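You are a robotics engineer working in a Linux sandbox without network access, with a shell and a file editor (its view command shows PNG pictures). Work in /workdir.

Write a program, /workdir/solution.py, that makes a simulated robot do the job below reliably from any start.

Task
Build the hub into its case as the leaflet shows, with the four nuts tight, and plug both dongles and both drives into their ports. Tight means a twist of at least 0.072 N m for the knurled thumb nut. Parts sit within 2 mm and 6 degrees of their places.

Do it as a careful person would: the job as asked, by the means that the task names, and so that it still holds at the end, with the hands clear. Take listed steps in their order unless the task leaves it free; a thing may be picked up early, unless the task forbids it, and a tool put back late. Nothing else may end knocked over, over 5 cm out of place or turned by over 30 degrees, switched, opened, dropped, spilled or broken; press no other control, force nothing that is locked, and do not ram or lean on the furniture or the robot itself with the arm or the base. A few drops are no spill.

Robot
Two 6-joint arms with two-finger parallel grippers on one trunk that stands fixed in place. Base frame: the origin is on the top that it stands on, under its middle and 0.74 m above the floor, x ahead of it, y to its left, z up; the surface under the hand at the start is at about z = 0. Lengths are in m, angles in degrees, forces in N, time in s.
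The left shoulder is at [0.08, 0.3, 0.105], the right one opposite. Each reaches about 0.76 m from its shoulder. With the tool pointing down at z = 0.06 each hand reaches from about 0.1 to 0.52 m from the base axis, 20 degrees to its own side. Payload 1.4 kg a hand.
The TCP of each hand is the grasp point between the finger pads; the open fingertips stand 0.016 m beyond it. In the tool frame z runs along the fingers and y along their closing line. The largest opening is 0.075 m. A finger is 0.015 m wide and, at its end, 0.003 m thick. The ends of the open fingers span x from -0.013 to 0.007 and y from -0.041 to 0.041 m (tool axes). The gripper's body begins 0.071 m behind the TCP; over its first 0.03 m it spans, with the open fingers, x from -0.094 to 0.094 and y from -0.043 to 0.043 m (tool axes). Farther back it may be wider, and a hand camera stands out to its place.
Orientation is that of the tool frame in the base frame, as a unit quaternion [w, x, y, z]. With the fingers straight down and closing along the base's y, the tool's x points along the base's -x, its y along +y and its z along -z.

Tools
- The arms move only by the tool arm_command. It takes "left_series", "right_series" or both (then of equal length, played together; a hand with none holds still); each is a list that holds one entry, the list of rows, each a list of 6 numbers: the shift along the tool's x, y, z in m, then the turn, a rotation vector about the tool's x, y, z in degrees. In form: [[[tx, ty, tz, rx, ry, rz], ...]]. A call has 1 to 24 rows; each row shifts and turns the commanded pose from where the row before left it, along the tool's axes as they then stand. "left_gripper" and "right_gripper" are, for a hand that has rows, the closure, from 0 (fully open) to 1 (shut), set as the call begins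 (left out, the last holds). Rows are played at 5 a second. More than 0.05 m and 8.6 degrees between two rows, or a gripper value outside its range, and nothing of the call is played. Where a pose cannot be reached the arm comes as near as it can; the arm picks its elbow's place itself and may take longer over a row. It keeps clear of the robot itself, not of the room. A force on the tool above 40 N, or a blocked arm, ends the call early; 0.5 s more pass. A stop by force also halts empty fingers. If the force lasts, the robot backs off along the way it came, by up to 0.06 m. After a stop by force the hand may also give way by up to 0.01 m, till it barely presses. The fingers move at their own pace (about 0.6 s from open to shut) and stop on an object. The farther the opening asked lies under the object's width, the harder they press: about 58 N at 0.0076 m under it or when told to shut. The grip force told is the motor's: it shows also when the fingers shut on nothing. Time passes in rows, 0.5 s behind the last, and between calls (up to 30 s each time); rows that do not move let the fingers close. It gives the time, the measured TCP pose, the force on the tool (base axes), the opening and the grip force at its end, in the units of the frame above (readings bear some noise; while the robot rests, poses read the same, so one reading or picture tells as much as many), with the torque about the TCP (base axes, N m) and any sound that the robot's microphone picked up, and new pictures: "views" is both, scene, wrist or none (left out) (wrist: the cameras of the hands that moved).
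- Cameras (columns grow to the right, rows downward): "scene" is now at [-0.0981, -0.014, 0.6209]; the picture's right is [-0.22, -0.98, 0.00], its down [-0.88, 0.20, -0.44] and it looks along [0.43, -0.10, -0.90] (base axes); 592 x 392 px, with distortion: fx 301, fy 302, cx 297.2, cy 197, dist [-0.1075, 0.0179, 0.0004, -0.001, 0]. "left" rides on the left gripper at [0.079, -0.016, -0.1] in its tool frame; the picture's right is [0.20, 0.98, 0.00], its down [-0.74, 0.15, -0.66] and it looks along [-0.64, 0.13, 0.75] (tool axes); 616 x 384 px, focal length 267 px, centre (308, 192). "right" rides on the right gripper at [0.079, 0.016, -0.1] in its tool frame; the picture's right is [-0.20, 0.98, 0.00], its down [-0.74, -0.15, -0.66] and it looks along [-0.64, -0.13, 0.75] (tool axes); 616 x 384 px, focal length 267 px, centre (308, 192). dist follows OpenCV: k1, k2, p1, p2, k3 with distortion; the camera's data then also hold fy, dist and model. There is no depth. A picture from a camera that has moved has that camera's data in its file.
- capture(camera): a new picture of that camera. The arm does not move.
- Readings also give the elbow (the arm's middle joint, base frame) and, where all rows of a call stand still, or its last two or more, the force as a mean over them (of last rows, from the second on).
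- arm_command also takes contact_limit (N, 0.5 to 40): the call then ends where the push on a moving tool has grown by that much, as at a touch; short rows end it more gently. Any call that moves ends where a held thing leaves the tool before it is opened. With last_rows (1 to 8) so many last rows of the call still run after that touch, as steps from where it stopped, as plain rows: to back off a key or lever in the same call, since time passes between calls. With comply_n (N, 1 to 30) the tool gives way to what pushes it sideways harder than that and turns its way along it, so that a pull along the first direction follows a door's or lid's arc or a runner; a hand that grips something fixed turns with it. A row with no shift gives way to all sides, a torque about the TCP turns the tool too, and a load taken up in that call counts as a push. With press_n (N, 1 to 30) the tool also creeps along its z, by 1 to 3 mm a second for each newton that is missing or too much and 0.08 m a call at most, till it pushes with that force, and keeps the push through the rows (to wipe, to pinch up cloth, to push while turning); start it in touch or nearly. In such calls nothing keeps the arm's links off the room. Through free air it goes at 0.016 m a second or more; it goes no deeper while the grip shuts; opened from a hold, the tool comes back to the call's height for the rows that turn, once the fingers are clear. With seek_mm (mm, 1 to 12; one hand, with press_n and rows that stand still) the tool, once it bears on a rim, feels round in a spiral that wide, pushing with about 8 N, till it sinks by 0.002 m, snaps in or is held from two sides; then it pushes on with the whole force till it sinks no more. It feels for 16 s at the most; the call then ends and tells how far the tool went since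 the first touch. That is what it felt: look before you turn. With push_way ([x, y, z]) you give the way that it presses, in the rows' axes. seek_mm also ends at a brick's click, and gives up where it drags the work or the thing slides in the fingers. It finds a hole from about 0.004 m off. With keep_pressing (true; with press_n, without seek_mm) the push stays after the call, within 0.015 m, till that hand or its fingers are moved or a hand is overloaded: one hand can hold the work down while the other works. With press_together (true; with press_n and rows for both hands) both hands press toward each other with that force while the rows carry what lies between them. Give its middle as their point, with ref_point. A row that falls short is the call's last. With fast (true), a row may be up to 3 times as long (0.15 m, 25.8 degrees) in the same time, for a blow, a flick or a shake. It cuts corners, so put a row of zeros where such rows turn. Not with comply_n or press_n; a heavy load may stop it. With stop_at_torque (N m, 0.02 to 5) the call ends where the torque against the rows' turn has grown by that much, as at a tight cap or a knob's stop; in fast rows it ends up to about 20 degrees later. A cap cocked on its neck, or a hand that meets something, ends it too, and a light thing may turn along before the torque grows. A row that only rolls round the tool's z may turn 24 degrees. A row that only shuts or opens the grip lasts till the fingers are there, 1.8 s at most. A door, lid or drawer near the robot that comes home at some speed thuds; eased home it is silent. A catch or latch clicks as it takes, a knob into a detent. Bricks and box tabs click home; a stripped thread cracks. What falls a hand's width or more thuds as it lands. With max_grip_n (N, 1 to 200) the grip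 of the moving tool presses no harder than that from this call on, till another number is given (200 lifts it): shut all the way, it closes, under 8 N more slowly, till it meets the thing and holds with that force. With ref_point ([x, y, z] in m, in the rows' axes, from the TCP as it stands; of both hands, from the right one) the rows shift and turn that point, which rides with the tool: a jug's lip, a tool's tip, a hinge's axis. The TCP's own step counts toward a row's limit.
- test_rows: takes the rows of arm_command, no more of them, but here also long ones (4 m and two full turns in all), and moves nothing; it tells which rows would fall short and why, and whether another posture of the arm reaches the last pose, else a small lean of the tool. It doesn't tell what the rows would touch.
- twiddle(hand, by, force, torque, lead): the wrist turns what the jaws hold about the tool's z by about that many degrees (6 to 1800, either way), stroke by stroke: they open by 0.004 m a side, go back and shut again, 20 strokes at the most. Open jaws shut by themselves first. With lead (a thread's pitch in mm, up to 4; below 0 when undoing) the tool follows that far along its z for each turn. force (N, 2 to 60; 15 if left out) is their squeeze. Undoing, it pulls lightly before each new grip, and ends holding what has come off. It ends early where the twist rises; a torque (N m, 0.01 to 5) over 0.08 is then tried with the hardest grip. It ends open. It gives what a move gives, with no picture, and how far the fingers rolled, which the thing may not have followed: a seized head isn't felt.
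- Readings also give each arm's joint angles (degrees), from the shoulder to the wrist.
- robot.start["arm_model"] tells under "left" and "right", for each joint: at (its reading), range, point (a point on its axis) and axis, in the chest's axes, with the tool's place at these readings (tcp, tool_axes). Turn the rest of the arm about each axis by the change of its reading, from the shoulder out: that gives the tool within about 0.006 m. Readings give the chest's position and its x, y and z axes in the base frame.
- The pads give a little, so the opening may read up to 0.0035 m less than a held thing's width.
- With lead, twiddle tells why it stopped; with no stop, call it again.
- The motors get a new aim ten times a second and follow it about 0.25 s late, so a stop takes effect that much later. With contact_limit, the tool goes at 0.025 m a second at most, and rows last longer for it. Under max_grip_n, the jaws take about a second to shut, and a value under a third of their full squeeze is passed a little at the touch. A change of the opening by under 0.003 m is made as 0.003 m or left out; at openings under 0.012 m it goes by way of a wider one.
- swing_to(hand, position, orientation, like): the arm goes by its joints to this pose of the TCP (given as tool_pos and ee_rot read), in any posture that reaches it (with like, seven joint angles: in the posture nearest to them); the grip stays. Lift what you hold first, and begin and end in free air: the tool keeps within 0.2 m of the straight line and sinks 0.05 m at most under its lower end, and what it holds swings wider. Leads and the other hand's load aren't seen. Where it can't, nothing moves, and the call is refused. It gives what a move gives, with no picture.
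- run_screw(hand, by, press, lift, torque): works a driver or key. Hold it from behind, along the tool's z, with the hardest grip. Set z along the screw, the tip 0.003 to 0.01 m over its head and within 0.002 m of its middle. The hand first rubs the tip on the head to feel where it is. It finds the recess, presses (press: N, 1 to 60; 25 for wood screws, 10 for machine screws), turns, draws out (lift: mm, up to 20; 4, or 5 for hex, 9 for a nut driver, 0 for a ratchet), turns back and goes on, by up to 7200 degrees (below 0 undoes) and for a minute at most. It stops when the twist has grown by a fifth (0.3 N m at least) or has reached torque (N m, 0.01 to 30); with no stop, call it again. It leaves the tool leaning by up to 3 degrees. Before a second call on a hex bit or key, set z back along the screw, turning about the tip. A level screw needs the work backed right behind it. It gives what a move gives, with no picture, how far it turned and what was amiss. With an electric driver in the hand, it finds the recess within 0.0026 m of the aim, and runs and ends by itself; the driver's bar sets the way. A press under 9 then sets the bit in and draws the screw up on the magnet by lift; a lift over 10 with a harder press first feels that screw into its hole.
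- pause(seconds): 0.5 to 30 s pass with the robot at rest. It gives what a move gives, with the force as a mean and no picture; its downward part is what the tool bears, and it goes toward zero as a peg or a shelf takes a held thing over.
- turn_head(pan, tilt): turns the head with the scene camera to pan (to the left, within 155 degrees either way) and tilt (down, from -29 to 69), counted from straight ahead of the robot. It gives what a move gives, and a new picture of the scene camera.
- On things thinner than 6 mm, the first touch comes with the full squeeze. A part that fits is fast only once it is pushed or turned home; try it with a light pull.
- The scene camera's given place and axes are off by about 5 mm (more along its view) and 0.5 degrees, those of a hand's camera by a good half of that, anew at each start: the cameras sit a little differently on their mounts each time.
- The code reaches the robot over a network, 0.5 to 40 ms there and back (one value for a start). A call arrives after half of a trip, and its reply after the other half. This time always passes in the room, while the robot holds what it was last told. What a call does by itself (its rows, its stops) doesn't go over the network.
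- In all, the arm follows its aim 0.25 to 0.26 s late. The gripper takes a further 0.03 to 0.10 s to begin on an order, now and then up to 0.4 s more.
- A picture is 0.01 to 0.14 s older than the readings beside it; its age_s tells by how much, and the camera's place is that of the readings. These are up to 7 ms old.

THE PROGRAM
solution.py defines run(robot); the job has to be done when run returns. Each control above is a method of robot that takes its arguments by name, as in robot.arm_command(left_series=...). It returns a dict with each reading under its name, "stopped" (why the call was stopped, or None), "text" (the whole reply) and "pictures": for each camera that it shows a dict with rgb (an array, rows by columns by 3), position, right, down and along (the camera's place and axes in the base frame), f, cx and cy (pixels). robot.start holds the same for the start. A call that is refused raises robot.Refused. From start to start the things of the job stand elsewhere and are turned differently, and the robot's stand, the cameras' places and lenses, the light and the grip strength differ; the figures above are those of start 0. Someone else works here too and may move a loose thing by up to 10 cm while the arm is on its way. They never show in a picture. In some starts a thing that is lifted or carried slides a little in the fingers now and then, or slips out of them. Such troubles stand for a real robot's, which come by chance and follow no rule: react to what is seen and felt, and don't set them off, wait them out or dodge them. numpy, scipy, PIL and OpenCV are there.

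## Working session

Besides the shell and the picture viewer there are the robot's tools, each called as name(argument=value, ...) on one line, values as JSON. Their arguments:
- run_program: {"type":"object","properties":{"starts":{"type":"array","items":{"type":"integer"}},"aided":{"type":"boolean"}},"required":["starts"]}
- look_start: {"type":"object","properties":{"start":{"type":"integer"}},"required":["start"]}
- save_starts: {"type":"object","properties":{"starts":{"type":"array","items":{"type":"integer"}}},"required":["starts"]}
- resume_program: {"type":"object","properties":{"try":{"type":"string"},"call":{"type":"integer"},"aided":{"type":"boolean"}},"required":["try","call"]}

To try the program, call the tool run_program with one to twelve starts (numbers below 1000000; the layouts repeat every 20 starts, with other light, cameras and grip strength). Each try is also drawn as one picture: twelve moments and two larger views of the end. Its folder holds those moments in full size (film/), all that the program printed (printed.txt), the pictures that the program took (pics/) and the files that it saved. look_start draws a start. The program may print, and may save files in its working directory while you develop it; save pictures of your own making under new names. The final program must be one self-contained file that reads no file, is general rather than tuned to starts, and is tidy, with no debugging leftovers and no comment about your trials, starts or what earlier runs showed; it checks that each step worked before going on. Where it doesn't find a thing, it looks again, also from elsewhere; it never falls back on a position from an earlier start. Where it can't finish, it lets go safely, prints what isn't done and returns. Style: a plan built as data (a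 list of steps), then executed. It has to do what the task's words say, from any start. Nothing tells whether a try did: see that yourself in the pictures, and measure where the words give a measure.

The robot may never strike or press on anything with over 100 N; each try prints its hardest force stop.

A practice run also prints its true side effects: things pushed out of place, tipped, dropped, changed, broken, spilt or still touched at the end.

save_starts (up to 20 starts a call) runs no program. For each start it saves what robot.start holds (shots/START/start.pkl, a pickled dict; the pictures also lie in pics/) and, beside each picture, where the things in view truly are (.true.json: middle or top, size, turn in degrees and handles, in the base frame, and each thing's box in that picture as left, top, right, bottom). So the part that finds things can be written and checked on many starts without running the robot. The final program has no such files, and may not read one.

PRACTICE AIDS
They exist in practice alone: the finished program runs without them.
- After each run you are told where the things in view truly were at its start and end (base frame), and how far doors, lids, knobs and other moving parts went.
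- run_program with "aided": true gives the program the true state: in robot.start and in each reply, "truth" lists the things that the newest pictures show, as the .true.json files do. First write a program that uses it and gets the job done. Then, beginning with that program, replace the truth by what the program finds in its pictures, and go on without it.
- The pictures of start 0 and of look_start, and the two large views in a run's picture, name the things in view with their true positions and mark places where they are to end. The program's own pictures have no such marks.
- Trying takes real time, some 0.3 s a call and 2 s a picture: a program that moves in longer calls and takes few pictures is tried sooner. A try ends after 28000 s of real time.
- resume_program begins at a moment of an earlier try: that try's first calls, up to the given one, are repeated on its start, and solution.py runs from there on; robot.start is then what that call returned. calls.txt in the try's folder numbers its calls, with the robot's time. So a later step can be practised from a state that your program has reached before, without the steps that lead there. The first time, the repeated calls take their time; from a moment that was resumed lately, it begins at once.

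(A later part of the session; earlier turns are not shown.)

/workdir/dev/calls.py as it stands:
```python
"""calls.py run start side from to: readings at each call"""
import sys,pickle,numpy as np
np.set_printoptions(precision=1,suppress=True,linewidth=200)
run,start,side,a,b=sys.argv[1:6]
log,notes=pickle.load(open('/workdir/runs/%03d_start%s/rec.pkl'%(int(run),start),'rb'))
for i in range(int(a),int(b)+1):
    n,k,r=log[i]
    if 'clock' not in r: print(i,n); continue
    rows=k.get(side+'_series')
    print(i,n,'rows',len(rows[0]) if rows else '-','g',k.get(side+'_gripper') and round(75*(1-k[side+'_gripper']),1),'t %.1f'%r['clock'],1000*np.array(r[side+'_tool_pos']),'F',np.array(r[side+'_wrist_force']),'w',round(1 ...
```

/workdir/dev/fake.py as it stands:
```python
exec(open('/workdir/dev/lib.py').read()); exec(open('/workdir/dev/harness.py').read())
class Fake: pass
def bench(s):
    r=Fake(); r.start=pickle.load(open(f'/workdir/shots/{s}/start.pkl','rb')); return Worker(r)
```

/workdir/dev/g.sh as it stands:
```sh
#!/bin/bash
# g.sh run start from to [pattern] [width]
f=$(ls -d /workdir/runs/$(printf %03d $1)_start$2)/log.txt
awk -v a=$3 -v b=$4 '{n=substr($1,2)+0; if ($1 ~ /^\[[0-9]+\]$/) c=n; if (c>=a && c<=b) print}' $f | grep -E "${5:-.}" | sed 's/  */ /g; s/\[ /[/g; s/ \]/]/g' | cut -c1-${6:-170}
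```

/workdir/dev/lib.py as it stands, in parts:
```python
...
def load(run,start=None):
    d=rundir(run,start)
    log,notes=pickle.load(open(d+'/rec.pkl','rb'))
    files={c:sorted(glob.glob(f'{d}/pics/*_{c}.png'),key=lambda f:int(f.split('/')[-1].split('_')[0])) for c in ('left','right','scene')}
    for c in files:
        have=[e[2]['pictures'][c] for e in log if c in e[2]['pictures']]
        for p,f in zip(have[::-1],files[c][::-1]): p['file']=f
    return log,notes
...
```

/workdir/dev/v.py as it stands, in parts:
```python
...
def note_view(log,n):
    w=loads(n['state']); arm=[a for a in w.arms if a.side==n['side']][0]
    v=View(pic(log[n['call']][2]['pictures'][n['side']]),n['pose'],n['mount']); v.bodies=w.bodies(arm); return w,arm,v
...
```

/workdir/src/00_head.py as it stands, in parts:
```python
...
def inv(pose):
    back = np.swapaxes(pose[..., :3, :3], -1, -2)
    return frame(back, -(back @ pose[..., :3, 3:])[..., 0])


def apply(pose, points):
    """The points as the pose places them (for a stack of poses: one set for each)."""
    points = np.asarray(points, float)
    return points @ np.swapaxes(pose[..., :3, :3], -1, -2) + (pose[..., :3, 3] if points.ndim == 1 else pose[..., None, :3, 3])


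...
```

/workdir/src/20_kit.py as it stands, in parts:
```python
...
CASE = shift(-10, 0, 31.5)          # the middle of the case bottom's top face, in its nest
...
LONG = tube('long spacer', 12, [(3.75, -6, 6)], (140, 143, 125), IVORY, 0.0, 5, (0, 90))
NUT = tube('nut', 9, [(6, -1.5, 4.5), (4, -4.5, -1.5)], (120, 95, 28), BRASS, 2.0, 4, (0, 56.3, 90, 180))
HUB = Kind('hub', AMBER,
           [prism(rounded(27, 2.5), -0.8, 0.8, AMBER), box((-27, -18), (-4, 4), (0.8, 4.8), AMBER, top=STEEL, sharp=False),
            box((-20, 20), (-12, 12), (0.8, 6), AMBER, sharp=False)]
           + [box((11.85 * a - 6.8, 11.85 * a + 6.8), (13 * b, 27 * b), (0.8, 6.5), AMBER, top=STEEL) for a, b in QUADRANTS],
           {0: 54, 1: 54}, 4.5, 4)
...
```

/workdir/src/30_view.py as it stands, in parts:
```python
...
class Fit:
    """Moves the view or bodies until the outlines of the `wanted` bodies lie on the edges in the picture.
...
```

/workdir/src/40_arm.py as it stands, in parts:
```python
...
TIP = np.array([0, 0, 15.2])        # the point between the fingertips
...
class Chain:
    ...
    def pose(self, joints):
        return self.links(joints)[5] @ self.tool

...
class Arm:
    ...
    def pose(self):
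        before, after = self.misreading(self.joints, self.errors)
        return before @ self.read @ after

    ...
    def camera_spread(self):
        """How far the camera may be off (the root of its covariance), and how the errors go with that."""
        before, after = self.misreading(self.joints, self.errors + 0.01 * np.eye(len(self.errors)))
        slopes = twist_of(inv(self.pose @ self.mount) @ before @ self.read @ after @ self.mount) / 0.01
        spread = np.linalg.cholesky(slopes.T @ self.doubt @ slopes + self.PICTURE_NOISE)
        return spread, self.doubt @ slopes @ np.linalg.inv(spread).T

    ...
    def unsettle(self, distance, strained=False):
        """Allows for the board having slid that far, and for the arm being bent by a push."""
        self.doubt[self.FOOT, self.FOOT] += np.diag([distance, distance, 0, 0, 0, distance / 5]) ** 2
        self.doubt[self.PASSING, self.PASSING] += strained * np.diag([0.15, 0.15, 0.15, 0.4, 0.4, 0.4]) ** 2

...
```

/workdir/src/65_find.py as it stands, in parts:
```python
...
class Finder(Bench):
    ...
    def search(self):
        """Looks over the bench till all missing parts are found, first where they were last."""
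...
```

```bash
cd /workdir; dev/g.sh 36 33 1240 1640 'pick |pushed|peck|RETRY|TROUBLE|NOT PL|! |confirm' 190 | grep -v 'stops so far' | head -70
```

```text
[1247] peck 0.0 0.0
[1256] ! arm_command None ['heard: snap']
[1256] pushed [3.09 4.33 6.16 11.59] [11.59 -0.36 -0.23 0.29 -0.29 0.] snap
[1265] confirm 0.94 83 [0. -0.79 -0.34]
[1265] pick blue drive right [46. 155. 22.5] lean 0.0 yaw,tilt [-0. 25.] -> [-21.85 -65.5 43.95] [90. 25.] merit -4.93
[1288] peck 0.0 0.0
[1302] pushed [3.2 4.88 7.16 7.77 8.72 10.34 11.89] [11.87 1.03 -0.3 0.52 -0.91 0.3] 
[1313] peck 0.0 0.0
[1315] pushed [-10.01] [-10.12 1.99 5.24 0.16 -3.93 1.22] 
[1322] peck 0.0 0.0
[1334] pushed [2.16 2.35 3.26 4.06 6.09 8.05 9.56] [9.54 1.21 0.89 1.25 -0.8 -0.5] 
[1344] peck 1.05 0.0
[1356] pushed [10.63 10.83 10.95 11.11 12.71 15.44 15.85] [15.78 0.08 3.35 0.26 -2.49 0.55] 
[1367] peck -1.05 0.0
[1378] pushed [12.82 12.88 13.56 13.94 16.52 16.58] [16.51 0.15 3.45 0.39 -2.36 0.68] 
[1387] peck 0.53 0.91
[1398] pushed [12.69 13.17 13.74 13.76 15.3 16.03] [15.98 0.03 3.26 0.27 -2.23 0.47] 
[1409] peck -0.53 -0.91
[1411] pushed [19.8] [19.73 -2.36 3.61 0.24 -3.3 1.15] 
[1417] peck -0.52 0.91
[1419] pushed [19.5] [19.42 -0.21 4.04 0.13 -2.96 1.03] 
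[1427] peck 0.53 -0.91
[1429] pushed [22.33] [22.25 -4.18 3.24 0.06 -3.68 1.32] 
[1435] peck 0.0 0.0
[1438] pushed [14.19 24.06] [23.97 -2.13 3.62 0.18 -3.88 1.28] 
[1446] peck 2.0 0.0
[1458] pushed [14.23 14.24 14.23 14.03 14.26 18.32 18.96] [18.9 0.39 0.98 0.36 -2.38 0.79] 
[1469] peck -2.0 0.0
[1471] pushed [18.82] [18.76 -2.28 3.97 0.07 -2.92 1.06] 
[1479] peck 1.62 1.18
[1491] pushed [15.25 15.94 16.32 18.97 19.41 19.55 19.6] [19.53 0.05 2.29 0.49 -2.77 1.1] 
[1500] peck -1.62 -1.18
[1502] pushed [14.36] [14.31 -2.77 5.06 0.15 -2.22 0.81] 
[1507] peck -1.62 1.18
[1509] pushed [20.28] [20.22 -1.17 3.83 0.13 -2.83 1.17] 
[1517] peck 1.62 -1.18
[1519] pushed [16.39] [16.34 -3.62 -0.04 0.12 -2.54 0.93] 
[1527] peck 0.62 1.9
[1537] pushed [21.88 26.26 28.64 28.94 29.15] [29.04 1.42 2.98 0.45 -5. 1.35] 
[1545] peck -0.62 -1.9
[1547] pushed [19.91] [19.84 -3.75 3.44 0.08 -3.27 1.42] 
[1553] peck -0.62 1.9
[1555] pushed [20.19] [20.12 -1.21 3.53 0.04 -3.26 1.18] 
[1563] peck 0.62 -1.9
[1565] pushed [19.05] [18.99 -3.8 2.02 0.15 -3.63 1.11] 
[1567] TROUBLE in plug_in : the blue drive does not go in
[1567] RETRY the blue drive does not go in
[1581] pick blue drive right [-98.69 75.99 13.7] lean 0.0 yaw,tilt [-0.17 -10.] -> [-21.85 -65.5 43.95] [90. -10.] merit -3.79
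[1599] peck 0.0 0.0
[1609] ! arm_command None ['heard: snap']
[1609] pushed [3.88 5.52 7.08 11.65] [11.62 1.51 -1.53 0.88 -0.98 -0.22] snap
[1619] confirm 0.78 104 [0.17 -0.12 -0.22]
```

```bash
cd /workdir; dev/g.sh 36 33 1265 1350 '.' 170 | grep -v 'stops so far' | head -50; ls runs/036_start33 | head -40; cat dev/v.py
```

```text
[1265] look left note 272 placed share 0.81 n 612 [0.98 -0.66 -1.6 0.05 0.03 0.13] [0.45 -0.45 0. 0. 0. -0.16]
[1265] locate red drive note 273 share 0.94 n 83 [2.49 64.23 43.61] [0.79 0. -0.34 0. 0. 0.]
[1265] confirm 0.94 83 [0. -0.79 -0.34]
[1265] CHECKPOINT 17
[1265] STEP 17 plug_in blue drive [-11.85 -65.5 12.45]
[1265] pick blue drive right [46. 155. 22.5] lean 0.0 yaw,tilt [-0. 25.] -> [-21.85 -65.5 43.95] [90. 25.] merit -4.93
[1270] look right note 274 placed share 0.72 n 527 [2.32 -0.6 -0.64 -0.03 0.11 0.02] [0.6 -0.04 0. 0. 0. -0.59]
[1270] locate blue drive note 275 share 0.96 n 106 [47.89 153.47 22.5] [1.89 -1.53 0. 0. 0. 0.27]
[1277] grip 6.9 14.8 44.7
[1279] look right note 276 placed share 0.8 n 418 [-0.34 0.46 -0.32 -0.05 0.24 0.17] [0.29 -0.84 0. 0. 0. -1.01]
[1279] load note 277 share 0.84 n 79 [0.31 -0.01 13.22] [0.72 -0.01 0.01 0. 0.17 0.]
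[1284] look right note 278 placed share 0.76 n 501 [0.57 0.18 -0.61 0.12 -0.13 -0.04] [0.25 0.02 0. 0. 0. 0.3]
[1284] load note 279 share 0.7 n 78 [0.29 -0.08 13.16] [-0.01 -0.07 0.06 0. 0.27 0.]
[1288] approached [-1.29 0.43 -0.62] trim [1.51 1.37 2.9]
[1288] peck 0.0 0.0
[1302] pushed [3.2 4.88 7.16 7.77 8.72 10.34 11.89] [11.87 1.03 -0.3 0.52 -0.91 0.3] 
[1309] look right note 280 placed share 0.51 n 478 [-1.28 -0.42 -0.75 -0.09 0.29 -0.02] [-0.33 -0.1 0. 0. 0. -0.06]
[1309] load note 281 share 0.86 n 70 [0.48 -0.1 13.23] [-0.14 -0.02 -0.14 0. -0.11 0.]
[1313] approached [-0.61 -2.74 -0.77] trim [-1.75 -17.37 5.33]
[1313] peck 0.0 0.0
[1315] pushed [-10.01] [-10.12 1.99 5.24 0.16 -3.93 1.22] 
[1319] look right note 282 placed share 0.77 n 533 [0.59 1.23 0.81 0.11 -0.04 -0.23] [0.17 -0.02 0. 0. 0. 0.2]
[1319] load note 283 share 0.8 n 79 [0.34 -0.1 13.19] [0.1 -0. 0.09 0. -0.1 0.]
[1322] approached [0.01 0.1 -0.04] trim [2.63 0.45 3.04]
[1322] peck 0.0 0.0
[1334] pushed [2.16 2.35 3.26 4.06 6.09 8.05 9.56] [9.54 1.21 0.89 1.25 -0.8 -0.5] 
[1341] look right note 284 placed share 0.47 n 502 [-1.49 0.16 -0.03 0.12 0.04 0.11] [-0.03 0. 0. 0. 0. -0.23]
[1341] load note 285 share 0.81 n 81 [0.32 -0.1 13.21] [0.03 0. -0.01 0. -0.13 0.]
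[1344] approached [-0.02 -0.49 0.06] trim [1.42 0.68 3.46]
[1344] peck 1.05 0.0
calls.txt
film
film.png
log.txt
pics
printed.txt
rec.pkl
solution.py
state_0_109.bin
state_10_418.bin
state_11_562.bin
state_12_712.bin
state_13_858.bin
state_14_1097.bin
state_15_1156.bin
state_16_1196.bin
state_17_1265.bin
state_18_1619.bin
state_1_132.bin
state_2_172.bin
state_3_205.bin
state_4_230.bin
state_5_254.bin
state_6_280.bin
state_7_307.bin
state_8_330.bin
state_9_376.bin
"""v.py half scale cols run:start:note[n],note.. ...   zoomed overlays round the fingertips (n: no overlay; b: both)"""
exec(open('/workdir/dev/fake.py').read())
def note_view(log,n):
    w=loads(n['state']); arm=[a for a in w.arms if a.side==n['side']][0]
    v=View(pic(log[n['call']][2]['pictures'][n['side']]),n['pose'],n['mount']); v.bodies=w.bodies(arm); return w,arm,v
if __name__=='__main__':
    half,scale,cols=int(sys.argv[1]),float(sys.argv[2]),int(sys.argv[3]); ims=[]; labels=[]
    for arg in sys.argv[4:]:
        r,s,ns=arg.split(':'); log,notes=load(int(r),int(s))
        for a in ns.split(','):
            n=notes[int(a.rstrip('nb'))]; w,arm,v=note_view(log,n)
            for B in [None] if a.endswith('n') else [None,v.bodies] if a.endswith('b') else [v.bodies]:
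                ims.append(zoom(v,apply(v.pose@inv(v.mount),TIP+(-8,0,6)),half,scale,B) if half else overlay(v,B,scale=scale)); labels.append(f'{s}:{a}')
    sheet(ims,cols,'/tmp/s.png',labels=labels)
```

```bash
cd /workdir; OMP_NUM_THREADS=1 python dev/v.py 0 1.0 2 36:33:278b,280b,284b
```

```text
(no output)
```

View /tmp/s.png

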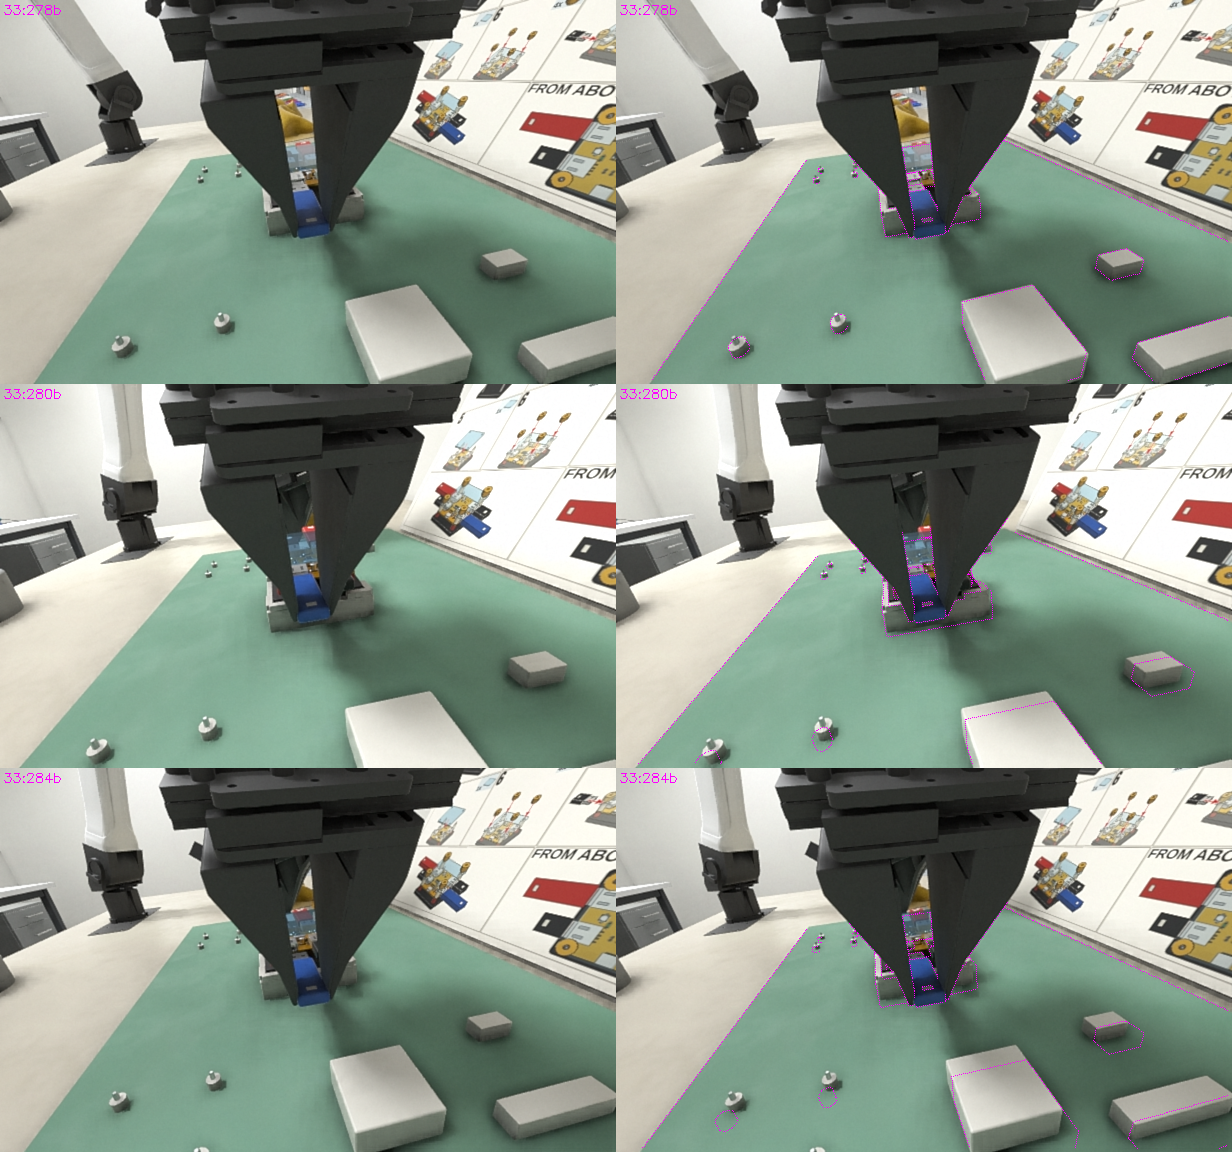

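```bash
cd /workdir; cat dev/where.py; python dev/where.py 36 33 'board|blue|case bottom' 1280 1370 | cut -c1-220 | head -24; python dev/calls.py 36 33 right 1288 1314 | cut -c1-200
```

```text
"""where.py run start regex [from to]: where matching things truly are, whenever that changes (world frame)"""
import sys,pickle,re,numpy as np
run,start,pat=sys.argv[1:4]
a,b=(int(x) for x in (sys.argv[4:6] or (0,99999)))
log,notes=pickle.load(open('/workdir/runs/%03d_start%s/rec.pkl'%(int(run),start),'rb'))
B=next(t['centre'] for n,k,r in log for t in r.get('truth') or [] if 'board' in t['name'])
seen=[];n=0
for i,(_,k,r) in enumerate(log):
    for t in r.get('truth') or []:
        if re.search(pat,t['name']) and 'centre' in t:
            c=np.round(1000*(np.array(t['centre'])-np.array(B)*(1,1,0))).astype(int)
            if not any(nm==t['name'] and np.abs(c-o).max()<=2 for nm,o in seen):
                seen.append((t['name'],c))
                if a<=i<=b and n<40: print(i,t['name'],c,'tilt',t.get('tilt'),'yaw',t.get('yaw')); n+=1
1288 arm_command rows 7 g None t 2383.2 [ 352.6 -188.9   55. ] F [-0.5 -1.1  0.1] w 14.8 44.0 
1289 arm_command rows 5 g None t 2384.7 [ 351.3 -183.3   54.2] F [-1.  -1.4  0. ] w 14.8 44.5 
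1290 arm_command rows 10 g None t 2387.3 [ 351.3 -180.3   54.6] F [ 0.1 -2.6  0.1] w 14.8 43.9 
1291 arm_command rows 8 g None t 2389.4 [ 351.1 -177.7   54.4] F [-2.9 -6.6 -0.9] w 14.8 43.7 
1292 arm_command rows - g None t 2390.1 [ 351.1 -177.6   54.4] F [-1.4 -6.8 -0.1] w 14.8 44.3 
1293 arm_command rows - g None t 2395.5 [ 351.2 -177.2   54.4] F [-1.7 -6.2 -0.2] w 14.8 43.9 
1294 arm_command rows - g None t 2396.6 [ 351.  -177.1   54.2] F [-2.4 -7.2  0.2] w 14.8 44.2 
1295 arm_command rows - g None t 2398.7 [ 351.  -177.1   54.3] F [-1.3 -8.1 -0.2] w 14.8 44.1 
1296 arm_command rows - g None t 2404.0 [ 351.  -176.2   54.7] F [-1.8 -7.3  1. ] w 14.8 44.1 
1297 arm_command rows - g None t 2404.9 [ 351.  -176.1   54.7] F [-2.5 -7.2  0.6] w 14.8 43.6 
1298 arm_command rows 8 g None t 2407.0 [ 351.2 -174.6   55.2] F [  0.6 -10.3  -0.9] w 14.8 44.4 
1299 arm_command rows 6 g None t 2408.7 [ 351.  -173.3   55.1] F [ -0.4 -12.7   0.2] w 14.8 44.4 
1300 arm_command rows 6 g None t 2410.4 [ 351.3 -171.6   55. ] F [ -2.2 -15.9   1. ] w 14.8 43.8 
1301 arm_command rows 6 g None t 2412.1 [ 351.3 -169.3   55.4] F [ -2.5 -16.6   1.9] w 14.8 44.1 
1302 arm_command rows 4 g None t 2413.4 [ 351.2 -167.4   55.2] F [ -1.1 -18.6   2. ] w 14.8 44.9 
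1303 arm_command rows 24 g None t 2418.8 [ 351.5 -168.6   55.1] F [ 1.1 -3.4 -1.9] w 14.8 43.7 
1304 arm_command rows 12 g None t 2421.7 [ 351.5 -171.8   53.4] F [-0.4 -0.5 -2.1] w 14.8 44.6 
1305 arm_command rows - g None t 2427.0 [ 351.2 -172.4   53.4] F [-0.5 -0.4 -2.4] w 14.8 44.2 
1306 arm_command rows - g None t 2427.9 [ 351.2 -172.4   53.5] F [-1.7  1.8 -2.3] w 14.8 43.5 
1307 arm_command rows 8 g None t 2430.0 [ 352.2 -175.8   52.1] F [-0.9  4.9 -3.1] w 14.8 44.4 
1308 arm_command rows 1 g None t 2430.7 [ 352.1 -176.3   52.2] F [ 2.8  5.4 -2.3] w 14.8 44.1 
1309 capture
1310 arm_command rows 6 g None t 2432.6 [ 351.2 -175.4   51.8] F [ 3.3  2.3 -2.3] w 14.8 44.8 
1311 arm_command rows 11 g None t 2435.3 [ 350.9 -179.6   52.5] F [ 1.4  4.3 -4.6] w 14.8 44.0 
1312 arm_command rows 10 g None t 2437.8 [ 350.5 -183.9   53.7] F [ 2.   4.2 -3.1] w 14.8 44.4 
1313 arm_command rows 8 g None t 2440.0 [ 350.2 -185.9   54.4] F [ 2.9  4.4 -3.6] w 14.8 44.6 
1314 arm_command rows 5 g None t 2441.5 [ 348.4 -196.8   55.5] F [ 0.3  0.1 -0.3] w 14.8 43.9 
```

```bash
cd /workdir; python - <<'E'
import pickle,numpy as np
log,notes=pickle.load(open('runs/036_start33/rec.pkl','rb'))
for i in (1265,1270,1284,1309,1319,1341,1362,1385,1575,1619):
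    for j in range(i,i+8):
        if log[j][2].get('truth'):
            print(j,[(t['name'][:14],np.round(1000*np.array(t['centre'])).astype(int).tolist(),t.get('yaw'),t.get('tilt')) for t in log[j][2]['truth'] if any(k in t['name'] for k in ('board','blue','case','cover'))]); break
E
```

```text
1265 [('case cover', [361, -105, 55], -90.0, 0)]
1270 [('case cover', [361, -105, 55], -90.0, 0)]
1284 [('case cover', [361, -105, 55], -90.0, 0)]
1309 [('case cover', [360, -102, 58], -91.0, 6)]
1319 [('case cover', [360, -105, 55], -90.0, 0)]
1341 [('case cover', [360, -96, 55], -91.0, 0)]
1362 [('case cover', [361, -95, 57], -91.0, 4)]
1385 [('case cover', [360, -93, 55], -91.0, 0)]
1575 [('case cover', [359, -88, 55], -91.0, 0)]
1619 [('case cover', [359, -85, 55], -91.0, 0)]
```

```bash
cd /workdir; python - <<'E'
import glob,re,collections
rows=[]
for f in sorted(glob.glob('runs/03[2-6]_start*/log.txt')):
    kind=None;n=0
    for l in open(f):
        m=re.search(r'STEP (\d+) plug_in',l)
        if m: kind=int(m.group(1)); n=0
        m=re.search(r'approached \[(.*?)\]',l)
        if m: app=m.group(1)
        m=re.search(r'pushed \[(.*?)\] \[(.*?)\] ?(.*)',l)
        if m:
            d=[float(x) for x in m.group(1).split()]; n+=1
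            rows.append((f[5:16],kind,n,d,'snap' in m.group(3),m.group(2),app))
for k in (14,15,16,17):
    r=[x for x in rows if x[1]==k]
    print(k,'first pushes',sum(x[2]==1 for x in r),'snapped first',sum(x[2]==1 and x[4] for x in r),'levels',collections.Counter(len(x[3]) for x in r if x[4]))
print('deep but no snap')
for x in rows:
    if not x[4] and max(x[3])>5 and x[2]<4: print(x[0],x[1],x[2],x[3],re.sub(' +',' ',x[5]),'app',re.sub(' +',' ',x[6]))
print('late snaps')
for x in rows:
    if x[4] and len(x[3])>5: print(x[0],x[1],x[2],x[3],re.sub(' +',' ',x[5]))
E
```

```text
14 first pushes 23 snapped first 13 levels Counter({4: 23})
15 first pushes 22 snapped first 15 levels Counter({4: 20, 3: 1, 5: 1})
16 first pushes 22 snapped first 17 levels Counter({4: 22})
17 first pushes 21 snapped first 15 levels Counter({4: 21})
deep but no snap
032_start27 17 1 [1.75, 1.7, 2.72, 3.45, 5.02, 7.36, 8.71]  8.68 -0.81 2.1 0.34 -0.44 -0.2  app -0.35 1.44 0.94
036_start32 14 1 [3.42, 7.02]  7.05 -1.9 -3.17 -0.22 -0.26 -0.27 app 0.3 0.12 0. 
036_start33 17 1 [3.2, 4.88, 7.16, 7.77, 8.72, 10.34, 11.89] 11.87 1.03 -0.3 0.52 -0.91 0.3  app -1.29 0.43 -0.62
036_start33 17 3 [2.16, 2.35, 3.26, 4.06, 6.09, 8.05, 9.56]  9.54 1.21 0.89 1.25 -0.8 -0.5  app  0.01 0.1 -0.04
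late snaps
```

```bash
cd /workdir; python - <<'E'
import glob,re,collections,numpy as np
rows=[]
for f in sorted(glob.glob('runs/03[46]_start*/log.txt')):
    L=open(f).read().split('\n'); step=-1
    for i,l in enumerate(L):
        m=re.search(r'STEP (\d+)',l)
        if m: step=int(m.group(1))
        m=re.search(r'^\[(\d+)\] +look \w+ note (\d+) (placed|NOT PLACED) share ([\d.]+) n (\d+)',l)
        if m:
            nxt=' '.join(L[i+1:i+4]); what='lineup' if ('load' in L[i+1] and 'approached' in nxt) else 'pick' if 'locate' in L[i+1] and 'confirm' not in nxt else 'confirm' if 'confirm' in nxt else 'other'
            rows.append((f[5:16],step,int(m.group(1)),int(m.group(2)),m.group(3),float(m.group(4)),int(m.group(5)),what))
for w in ('lineup','pick','confirm','other'):
    s=np.array([r[5] for r in rows if r[7]==w]); print(w,len(s),np.percentile(s,[0.5,1,2,5,10,25,50,90]).round(2))
c=collections.defaultdict(list)
for r in rows:
    if r[5]<0.6 and r[7] in('lineup','pick'): c[r[0],r[1],r[7]].append((r[3],r[5],r[6]))
for k,v in c.items(): print(k,len(v),v[:4])
E
```

```text
lineup 474 [0.16 0.16 0.42 0.47 0.62 0.72 0.78 0.89]
pick 415 [0.42 0.43 0.46 0.54 0.59 0.69 0.77 0.89]
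confirm 331 [0.6  0.62 0.64 0.67 0.7  0.74 0.8  0.88]
other 3889 [0.26 0.29 0.32 0.39 0.47 0.65 0.76 0.89]
('034_start20', 7, 'pick') 1 [(112, 0.5, 543)]
('034_start20', 17, 'pick') 1 [(263, 0.54, 675)]
('034_start22', 16, 'pick') 1 [(238, 0.55, 708)]
('034_start23', 5, 'pick') 1 [(80, 0.5, 462)]
('034_start23', 6, 'pick') 1 [(88, 0.55, 458)]
('034_start23', 16, 'pick') 1 [(262, 0.52, 697)]
('034_start23', 17, 'pick') 1 [(270, 0.59, 534)]
('034_start29', 0, 'pick') 1 [(66, 0.54, 513)]
('034_start29', 1, 'pick') 1 [(74, 0.53, 563)]
('034_start29', 6, 'pick') 1 [(114, 0.46, 468)]
('034_start29', 7, 'pick') 1 [(127, 0.43, 343)]
('034_start29', 11, 'pick') 1 [(187, 0.55, 495)]
('034_start29', 13, 'pick') 3 [(236, 0.47, 598), (242, 0.45, 644), (324, 0.44, 650)]
('034_start29', 13, 'lineup') 15 [(246, 0.59, 765), (251, 0.58, 760), (256, 0.58, 742), (261, 0.58, 745)]
('034_start30', 5, 'pick') 1 [(111, 0.56, 334)]
('034_start30', 6, 'pick') 1 [(119, 0.46, 403)]
('034_start30', 8, 'pick') 4 [(135, 0.42, 291), (147, 0.47, 322), (155, 0.59, 303), (161, 0.41, 391)]
('034_start30', 16, 'pick') 1 [(297, 0.58, 748)]
('034_start34', 5, 'pick') 1 [(107, 0.48, 463)]
('036_start21', 5, 'pick') 1 [(87, 0.42, 427)]
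('036_start21', 15, 'pick') 1 [(227, 0.57, 664)]
('036_start21', 17, 'pick') 1 [(251, 0.56, 735)]
('036_start24', 16, 'pick') 1 [(257, 0.58, 503)]
('036_start24', 17, 'pick') 1 [(271, 0.54, 673)]
('036_start26', 0, 'pick') 1 [(52, 0.57, 527)]
('036_start26', 6, 'pick') 1 [(120, 0.52, 403)]
('036_start26', 7, 'pick') 1 [(133, 0.45, 467)]
('036_start26', 17, 'pick') 1 [(272, 0.51, 712)]
('036_start28', 2, 'pick') 1 [(95, 0.58, 488)]
('036_start28', 2, 'lineup') 7 [(103, 0.01, 443), (105, 0.16, 671), (107, 0.16, 696), (109, 0.15, 667)]
('036_start29', 5, 'pick') 1 [(96, 0.56, 434)]
('036_start29', 7, 'pick') 1 [(112, 0.55, 353)]
('036_start29', 16, 'pick') 1 [(257, 0.56, 702)]
('036_start33', 16, 'pick') 1 [(264, 0.55, 701)]
('036_start33', 17, 'lineup') 18 [(280, 0.51, 478), (284, 0.47, 502), (286, 0.47, 491), (288, 0.44, 494)]
('036_start34', 5, 'pick') 1 [(98, 0.59, 504)]
('036_start35', 3, 'pick') 1 [(94, 0.4, 421)]
('036_start35', 5, 'pick') 1 [(116, 0.56, 453)]
('036_start35', 8, 'pick') 1 [(151, 0.46, 357)]
('036_start35', 16, 'pick') 1 [(301, 0.59, 753)]
('036_start37', 7, 'pick') 1 [(113, 0.59, 658)]
('036_start38', 16, 'pick') 1 [(242, 0.46, 474)]
('036_start38', 17, 'pick') 1 [(250, 0.58, 478)]
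```

```bash
cd /workdir; sed -n '/^class Fit/,$p' src/30_view.py
```

```text
class Fit:
    """Moves the view or bodies until the outlines of the `wanted` bodies lie on the edges in the picture.

    `free` maps each thing that may move to how far it may be off: six deviations along and about its own
    axes, or several mixtures of these as columns. `values` holds the moves found, in units of these deviations.
    """

    def __init__(self, view, bodies, wanted, free, reaches=(3, 2, 1.5), search=(), spacing=3.0, gap=1.5):
        self.view, self.bodies, self.wanted, self.gap = view, bodies, wanted, gap
        self.poses = {thing: thing.pose for thing in free}
        self.roots = [spread if np.ndim(spread) == 2 else np.diag(spread)[:, np.flatnonzero(spread)] for spread in free.values()]
        self.values = np.zeros(sum(root.shape[1] for root in self.roots))
        if search:
            self.search(search)
        for reach in reaches:
            self.refine(reach, spacing)

    def put(self, values):
        first = 0
        for (thing, pose), root in zip(self.poses.items(), self.roots):
            thing.pose = pose @ twist(root @ values[first:first + root.shape[1]])
            first += root.shape[1]

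    def undo(self):
        self.put(0 * self.values)

    def linearise(self, spacing):
        """The outline, its spots and normals in the picture, and how the spots move with the values."""
        line = self.view.outline(self.bodies, self.wanted, spacing, self.gap)
        spots, normals, _ = self.view.place(self.bodies, line)
        slopes = np.zeros((len(self.values),) + spots.shape)
        for k, nudge in enumerate(0.01 * np.eye(len(self.values))):
            self.put(self.values + nudge)
            slopes[k] = (self.view.place(self.bodies, line)[0] - spots) / 0.01
        self.put(self.values)
        return line, spots, normals, slopes

    def search(self, blurs, trials=3000):
        """Tries many values, ever closer round the best ones, on ever sharper pictures."""
        line, spots, normals, slopes = self.linearise(2.0)
        if not len(spots):
            return
        some = slice(None, None, len(spots) // 150 + 1)
        spots, normals, contrast, slopes = spots[some], normals[some], line.contrast[some], slopes[:, some]
        effect, ways = np.linalg.eigh(np.einsum('ank,bnk->ab', slopes, slopes) / len(spots))
        dice, best, stride = np.random.default_rng(0), np.zeros((1, len(effect))), np.full(len(effect), 1.3)
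        for blur in blurs:
            tried = best[dice.integers(len(best), size=trials)] + (dice.normal(size=(trials, len(effect))) * stride) @ ways.T
            tried = np.vstack([best, tried])
            score = self.view.agreement(spots + np.tensordot(tried, slopes, 1), normals, contrast, blur).mean(1)
            best = tried[np.argsort(0.004 * (tried ** 2).sum(1) - score)[:12]]
            stride = np.minimum(0.5, 0.6 * blur / np.sqrt(np.abs(effect) + 1e-9))
        self.values = best[0]
        self.put(self.values)

    def refine(self, reach, spacing):
        line, spots, normals, slopes = self.linearise(spacing)
        offset, clear = self.view.edges(spots, normals, line.contrast, reach)
        slopes = np.einsum('ank,nk->na', slopes, normals)
        step = np.zeros(len(self.values))
        for scale in np.geomspace(reach, max(reach / 4, 0.45), 6):
            weight = clear / (1 + ((offset - slopes @ step) / scale) ** 2) ** 2 / 0.5 ** 2 * spacing / 3
            information = (slopes.T * weight) @ slopes + np.eye(len(step))
            step = np.linalg.solve(information, (slopes.T * weight) @ offset - self.values)
        self.values, self.covariance = self.values + step, np.linalg.inv(information)
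        self.put(self.values)
        self.owner, self.good = line.owner, (np.abs(offset - slopes @ step) < 0.8) & (clear > 0.3)
        self.share = self.good.sum() / (len(self.good) + 3)
        self.holds = self.share >= min(0.4, 0.2 + 20 / (len(self.good) + 3))
```

```bash
cd /workdir; cp -r src old/src_036; cat dev/fake.py | head -40; cat > dev/widen.py <<'E'
"""widen.py run: for looks with a low share, what wider searches give"""
exec(open('/workdir/dev/v.py').read().split("if __name__")[0])
import glob,re,time
dice=np.random.default_rng(0); out=[]
for arg in sys.argv[1:]:
    r,s=map(int,arg.split(':')); log,notes=load(r,s)
    L=[re.search(r'look \w+ note (\d+) (placed|NOT PLACED) share ([\d.]+) n (\d+)',l) for l in open('/workdir/runs/%03d_start%d/log.txt'%(r,s))]
    L=[(int(m.group(1)),float(m.group(3)),int(m.group(4))) for m in L if m]
    L=[x for x in L if x[1]<0.62 and x[2]>=250]
    for k in dice.permutation(len(L))[:14]:
        n,sh,cnt=L[k]; w,arm,v=note_view(log,notes[n]); p0=v.pose; res=[]; t=time.time()
        marks=[w.board,w.case]+[p for p in w.loose if p.kind not in (NUT,LONG,HUB)]
        known=arm.doubt.copy()
        for slid in (6,25):
            arm.doubt=known.copy(); arm.unsettle(slid); w.case.pose=CASE; v.pose=p0
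            f=Fit(v,v.bodies,marks,{v:arm.camera_spread()[0],w.case:(.4,.4,0,0,0,.7)},search=(4,2,1))
            res.append((round(f.share,2),np.round(apply(v.pose@inv(v.mount),TIP)-apply(p0@inv(v.mount),TIP),1)))
        out.append(max(res[0][0],res[1][0])-sh)
        if out[-1]>0.05: print(arg,n,sh,cnt,res,round(time.time()-t,1))
print(len(out),np.sort(out).round(2))
E
OMP_NUM_THREADS=1 python dev/widen.py 36:33 34:29 36:21 > /tmp/w1 & OMP_NUM_THREADS=1 python dev/widen.py 36:35 34:30 36:38 > /tmp/w2; wait; cat /tmp/w1 /tmp/w2 | sed 's/array//g; s/np.float64//g; s/  */ /g'
```

```text
exec(open('/workdir/dev/lib.py').read()); exec(open('/workdir/dev/harness.py').read())
class Fake: pass
def bench(s):
    r=Fake(); r.start=pickle.load(open(f'/workdir/shots/{s}/start.pkl','rb')); return Worker(r)
36:33 308 0.42 489 [((0.75), ([ -0.1, -16. , -0. ])), ((0.76), ([ -0.1, -16. , -0. ]))] 0.5
36:33 290 0.45 481 [((0.74), ([ -0.1, -14.6, -0. ])), ((0.75), ([ -0.1, -14.6, -0. ]))] 0.4
36:33 292 0.45 492 [((0.73), ([ -0.1, -14.2, -0. ])), ((0.73), ([ -0.1, -14.2, -0. ]))] 0.4
36:33 326 0.56 340 [((0.71), ([-0.1, -1.6, -0.2])), ((0.71), ([-0.1, -1.6, -0.2]))] 0.4
36:33 316 0.43 486 [((0.74), ([ -0.1, -17.1, -0. ])), ((0.73), ([ -0.1, -17.1, -0. ]))] 0.4
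36:33 280 0.51 478 [((0.73), ([ 0.1, -4.8, -0. ])), ((0.74), ([ 0.1, -4.8, -0. ]))] 0.4
36:33 302 0.43 501 [((0.75), ([ -0.1, -14.4, -0. ])), ((0.75), ([ -0.1, -14.4, -0. ]))] 0.4
36:33 314 0.41 499 [((0.75), ([ -0. , -18.1, -0. ])), ((0.71), ([ -0. , -18.1, -0. ]))] 0.4
36:33 312 0.44 479 [((0.74), ([ -0. , -17.2, -0.1])), ((0.66), ([ -0. , -17.1, -0. ]))] 0.4
36:33 286 0.47 491 [((0.78), ([ -0.1, -11.3, -0. ])), ((0.78), ([ -0.1, -11.3, -0. ]))] 0.5
34:29 517 0.57 678 [((0.61), ([ 0.3, -0.2, -0. ])), ((0.62), ([ 0.3, -0.2, -0. ]))] 0.6
36:21 227 0.57 664 [((0.67), ([-0.8, 1.2, 0.5])), ((0.66), ([-0.8, 1.2, 0.5]))] 0.4
36:21 87 0.42 427 [((0.62), ([ 1.7, 0.8, -0.2])), ((0.61), ([ 1.8, 0.8, -0.2]))] 0.3
36:21 12 0.47 353 [((0.59), ([ 1.9, -1.2, -0.1])), ((0.63), ([ 2.2, -1. , -0.2]))] 0.3
37 [-0.08 -0.03 -0.03 -0.01 -0.01 0. 0. 0. 0. 0. 0. 0. 0. 0.01 0.01 0.01 0.02 0.03 0.03 0.03 0.03 0.04 0.05 0.05 0.1 0.15 0.16 0.2 0.23 0.28 0.3 0.3 0.31
 0.31 0.32 0.34 0.34]
36:35 227 0.56 468 [((0.69), ([0.2, 1.8, 0.1])), ((0.68), ([0.3, 1.8, 0.1]))] 0.5
36:35 151 0.46 357 [((0.65), ([ 4.5, 1.4, -0.2])), ((0.65), ([ 4.5, 1.4, -0.2]))] 0.4
36:35 163 0.48 457 [((0.56), ([ 2. , 0.2, -0.4])), ((0.56), ([ 2. , 0.2, -0.5]))] 0.4
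36:35 285 0.5 478 [((0.63), ([ 0.8, 0.2, -0.3])), ((0.61), ([ 0.8, 0.1, -0.3]))] 0.4
36:35 94 0.4 421 [((0.54), ([ 1.8, 1.1, -0.4])), ((0.53), ([ 1.8, 1. , -0.3]))] 0.3
34:30 74 0.56 492 [((0.6), ([ 0., -0., -0.])), ((0.65), ([ 0.1, -0. , -0. ]))] 0.4
34:30 24 0.47 439 [((0.56), ([ 2.4, 0.8, -0.5])), ((0.57), ([ 2.7, 1. , -0.5]))] 0.4
34:30 135 0.42 291 [((0.65), ([ 3.9, 1.4, -0.3])), ((0.64), ([ 3.9, 1.4, -0.3]))] 0.3
36:38 250 0.58 478 [((0.65), ([-0.1, 0.1, 0.1])), ((0.66), ([-0.1, 0.1, 0.1]))] 0.3
36:38 179 0.56 448 [((0.64), ([ 0.3, 0.8, -0.2])), ((0.68), ([ 0.3, 0.7, -0.4]))] 0.4
36:38 84 0.48 352 [((0.63), ([ 2.6, 0.1, -0.4])), ((0.65), ([ 2.7, 0.1, -0.4]))] 0.4
36:38 242 0.46 474 [((0.52), ([-0. , -1.1, 0.2])), ((0.53), ([-0. , -1. , 0.3]))] 0.4
33 [-0.01 0. 0. 0. 0.01 0.01 0.01 0.01 0.01 0.01 0.02 0.02 0.02 0.02 0.02 0.03 0.03 0.03 0.04 0.05 0.05 0.07 0.08 0.08 0.09 0.1 0.12 0.13 0.13 0.14 0.17 0.19 0.23]
```

```bash
cd /workdir; grep -H "RETRY" runs/036_start*/log.txt | sed 's/runs.036_//; s/.log.txt//' | cut -c1-110 | grep -v 'start2[58]' | head -30
```

```text
start21:[853] RETRY the nut sits badly in the jaws
start24:[856] RETRY the nut is not where it was
start26:[1210] RETRY the right arm did not get through
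start26:[1233] RETRY the jaws did not close on the blue drive
start26:[1515] RETRY the blue drive is not to be found
start26:[1772] RETRY the blue drive is not to be found
start26:[2006] RETRY the blue drive is not to be found
start26:[2256] RETRY the blue drive is not to be found
start26:[2469] RETRY the blue drive is not to be found
start29:[244] RETRY the hub sits badly in the jaws
start29:[1214] RETRY the blue drive sits badly in the jaws
start32:[322] RETRY there is no way for the hand
start32:[324] RETRY there is no way for the hand
start32:[326] RETRY there is no way for the hand
start32:[1216] RETRY there is no way for the hand
start32:[1219] RETRY there is no way for the hand
start32:[1222] RETRY there is no way for the hand
start32:[1225] RETRY there is no way for the hand
start32:[1228] RETRY there is no way for the hand
start32:[1231] RETRY there is no way for the hand
start32:[1234] RETRY there is no way for the hand
start33:[139] RETRY the right arm did not get through
start33:[179] RETRY the right arm did not get through
start33:[342] RETRY the long spacer has slipped out of the fingers
start33:[868] RETRY the jaws did not close on the nut
start33:[1567] RETRY the blue drive does not go in
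start34:[229] RETRY the left arm did not get through
start34:[230] RETRY the left arm did not get through
start35:[196] RETRY the short spacer has slipped out of the fingers
start35:[247] RETRY the left arm did not get through
```

```bash
cd /workdir; dev/g.sh 36 29 1198 1216 '.' 150 | grep -v 'stops so far'; python - <<'E'
import pickle,numpy as np
np.set_printoptions(precision=1,suppress=True,linewidth=200)
log,notes=pickle.load(open('runs/036_start29/rec.pkl','rb'))
for i in range(1198,1216):
    n,k,r=log[i]
    if n=='arm_command' and 'right_series' in k: print(i,len(k['right_series'][0]),1000*np.array(r['right_tool_pos']),np.array(r['right_wrist_force']),np.array(r['right_joint angles']),1000*np.array(r['right_elbow']))
print(1000*np.array(log[1200][2]['left_tool_pos']), log[0][2]['arm_model']['right']['range'])
E
dev/g.sh 36 33 130 140 '!|TROUBLE|pick ' 220; dev/g.sh 36 33 172 180 '!|TROUBLE|pick ' 220;  dev/g.sh 36 34 220 231 '!|TROUBLE|pick ' 220; dev/g.sh 36 35 238 248 '!|TROUBLE|pick ' 220
```

```text
[1200] look left note 263 placed share 0.78 n 648 [-0.01 0.02 -0.48 0.06 0.09 0.02] [0.45 -0.52 0. 0. 0. -0.06]
[1200] locate red drive note 264 share 0.9 n 65 [2.21 64.93 43.7] [0.04 -0.16 -0.25 0. 0. 0.]
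[1200] confirm 0.9 65 [-0.16 -0.04 -0.25]
[1200] CHECKPOINT 17
[1200] STEP 17 plug_in blue drive [-11.85 -65.5 12.45]
[1200] pick blue drive right [46. 155. 22.5] lean 0.0 yaw,tilt [-0. 25.] -> [-21.85 -65.5 43.95] [90. 25.] merit -5.72
[1205] look right note 265 placed share 0.84 n 573 [2.21 1.37 0.63 -0.19 0.14 0.23] [0.62 -0.01 0. 0. 0. -0.12]
[1205] locate blue drive note 266 share 0.94 n 105 [46.46 152.11 22.5] [0.46 -2.89 0. 0. 0. -0.05]
[1211] grip 6.9 14.9 53.2
[1213] look right note 267 placed share 0.8 n 513 [-0.96 -0.32 -0.96 0.01 0.14 0.] [0.43 0.15 0. 0. 0. -0.53]
[1213] load note 268 share 0.92 n 72 [-2.62 0.01 13.81] [2.68 0.01 0.13 0. -0.43 0.]
[1214] TROUBLE in pick : the blue drive sits badly in the jaws
[1214] RETRY the blue drive sits badly in the jaws
1198 2 [ 367.  -254.    24.9] [ 0.  -0.2  0.7] [  7.7  10.3   0.  115.7  41.3  90.3   6.4] [ 127.1 -291.   365.1]
1199 4 [ 366.4 -253.5   41.7] [-3.9 -1.5 -2.8] [  7.9   9.3   0.  112.9  45.6  90.3   6.4] [ 122.2 -290.8  366. ]
1203 1 [ 365.2 -253.9   45.1] [-3.2 -1.3 -1.8] [  7.8   9.1   0.  112.3  46.7  90.3   6.4] [ 120.9 -291.9  366. ]
1204 21 [417.6  94.3  55. ] [1.7 1.5 0.2] [ 49.4  65.9   0.   18.4  80.6 105.8  45.3] [ 230.1 -102.   213.1]
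1206 11 [412.5  90.1  34. ] [-0.7 -2.6 -0.2] [ 49.5  60.1   0.   34.4  71.8 105.9  46.1] [ 221.1 -111.1  236.9]
1207 10 [414.5  91.4  45.6] [-0.1 -1.7 -0.8] [ 49.5  61.5   0.   29.1  75.2 106.2  46.1] [ 224.2 -108.2  231. ]
1208 11 [414.1  91.1  31.6] [ 2.7  2.9 -0.8] [ 49.5  60.1   0.   35.   70.8 106.2  46.1] [ 222.1 -110.9  237.1]
1209 9 [415.   91.4  36.5] [-0.6  0.7 -0.4] [ 49.5  60.2   0.   33.8  71.7 106.2  46.1] [ 222.1 -111.   236. ]
1210 9 [414.3  90.3  31.7] [-1.1 -0.7 -0.8] [ 49.5  59.6   0.   36.   70.3 106.2  46.1] [ 220.9 -111.9  239.1]
1211 1 [415.2  91.   33.1] [-2.7 -2.  -0.5] [ 49.4  59.8   0.   35.3  70.5 106.   46.1] [ 220.9 -111.   237.8]
1212 3 [415.7  90.6  32.9] [-3.9 -6.1 -0.4] [ 49.4  59.9   0.   35.2  70.6 106.   46.1] [ 222.2 -111.8  237.9]
1214 6 [415.6  90.7  51.1] [-7.3 -7.7 -1.2] [ 49.3  63.3   0.   24.2  78.2 106.   46. ] [ 227.1 -106.   223.9]
1215 6 [418.7  92.7  59.7] [4.7 5.5 0.4] [ 49.3  61.6   0.   25.8  76.7 106.1  46.1] [ 225.  -108.9  229.9]
[132] pick short spacer right [-115. -105. 19.] lean 0.0 yaw,tilt [30. 10.] -> [-33.4 23.4 35.5] [90. 10.] merit -1.92
[139] ! arm_command stopped in row 1 (right hand): the held thing left the tool; the commanded pose is now the measured one ['stopped in row 1 (right hand): the held thing left the tool; the commanded pose is now the mea
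[139] TROUBLE in grip : the right arm did not get through
[172] pick short spacer right [-115. 105. 19.] lean 0.0 yaw,tilt [60. 10.] -> [13.4 -23.4 35.5] [0. 10.] merit -3.05
[179] ! arm_command stopped in row 1 (right hand): the held thing left the tool; the commanded pose is now the measured one ['stopped in row 1 (right hand): the held thing left the tool; the commanded pose is now the mea
[179] TROUBLE in grip : the right arm did not get through
[229] ! arm_command stopped in row 1 (left hand): the held thing left the tool; the commanded pose is now the measured one ['stopped in row 1 (left hand): the held thing left the tool; the commanded pose is now the measu
[229] TROUBLE in grip : the left arm did not get through
[230] ! arm_command stopped in row 2 (left hand): the held thing left the tool; the commanded pose is now the measured one ['stopped in row 2 (left hand): the held thing left the tool; the commanded pose is now the measu
[230] TROUBLE in clear_hands : the left arm did not get through
[240] pick short spacer left [-115. 105. 19.] lean 0.0 yaw,tilt [-45. 15.] -> [13.4 -23.4 35.5] [-90. 15.] merit -4.61
[247] ! arm_command stopped in row 1 (left hand): the held thing left the tool; the commanded pose is now the measured one ['stopped in row 1 (left hand): the held thing left the tool; the commanded pose is now the measu
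[247] TROUBLE in grip : the left arm did not get through
[248] ! arm_command stopped in row 2 (left hand): the held thing left the tool; the commanded pose is now the measured one ['stopped in row 2 (left hand): the held thing left the tool; the commanded pose is now the measu
[248] TROUBLE in clear_hands : the left arm did not get throughTraceback (most recent call last):
  File "<stdin>", line 7, in <module>
KeyError: 'left_tool_pos'
```

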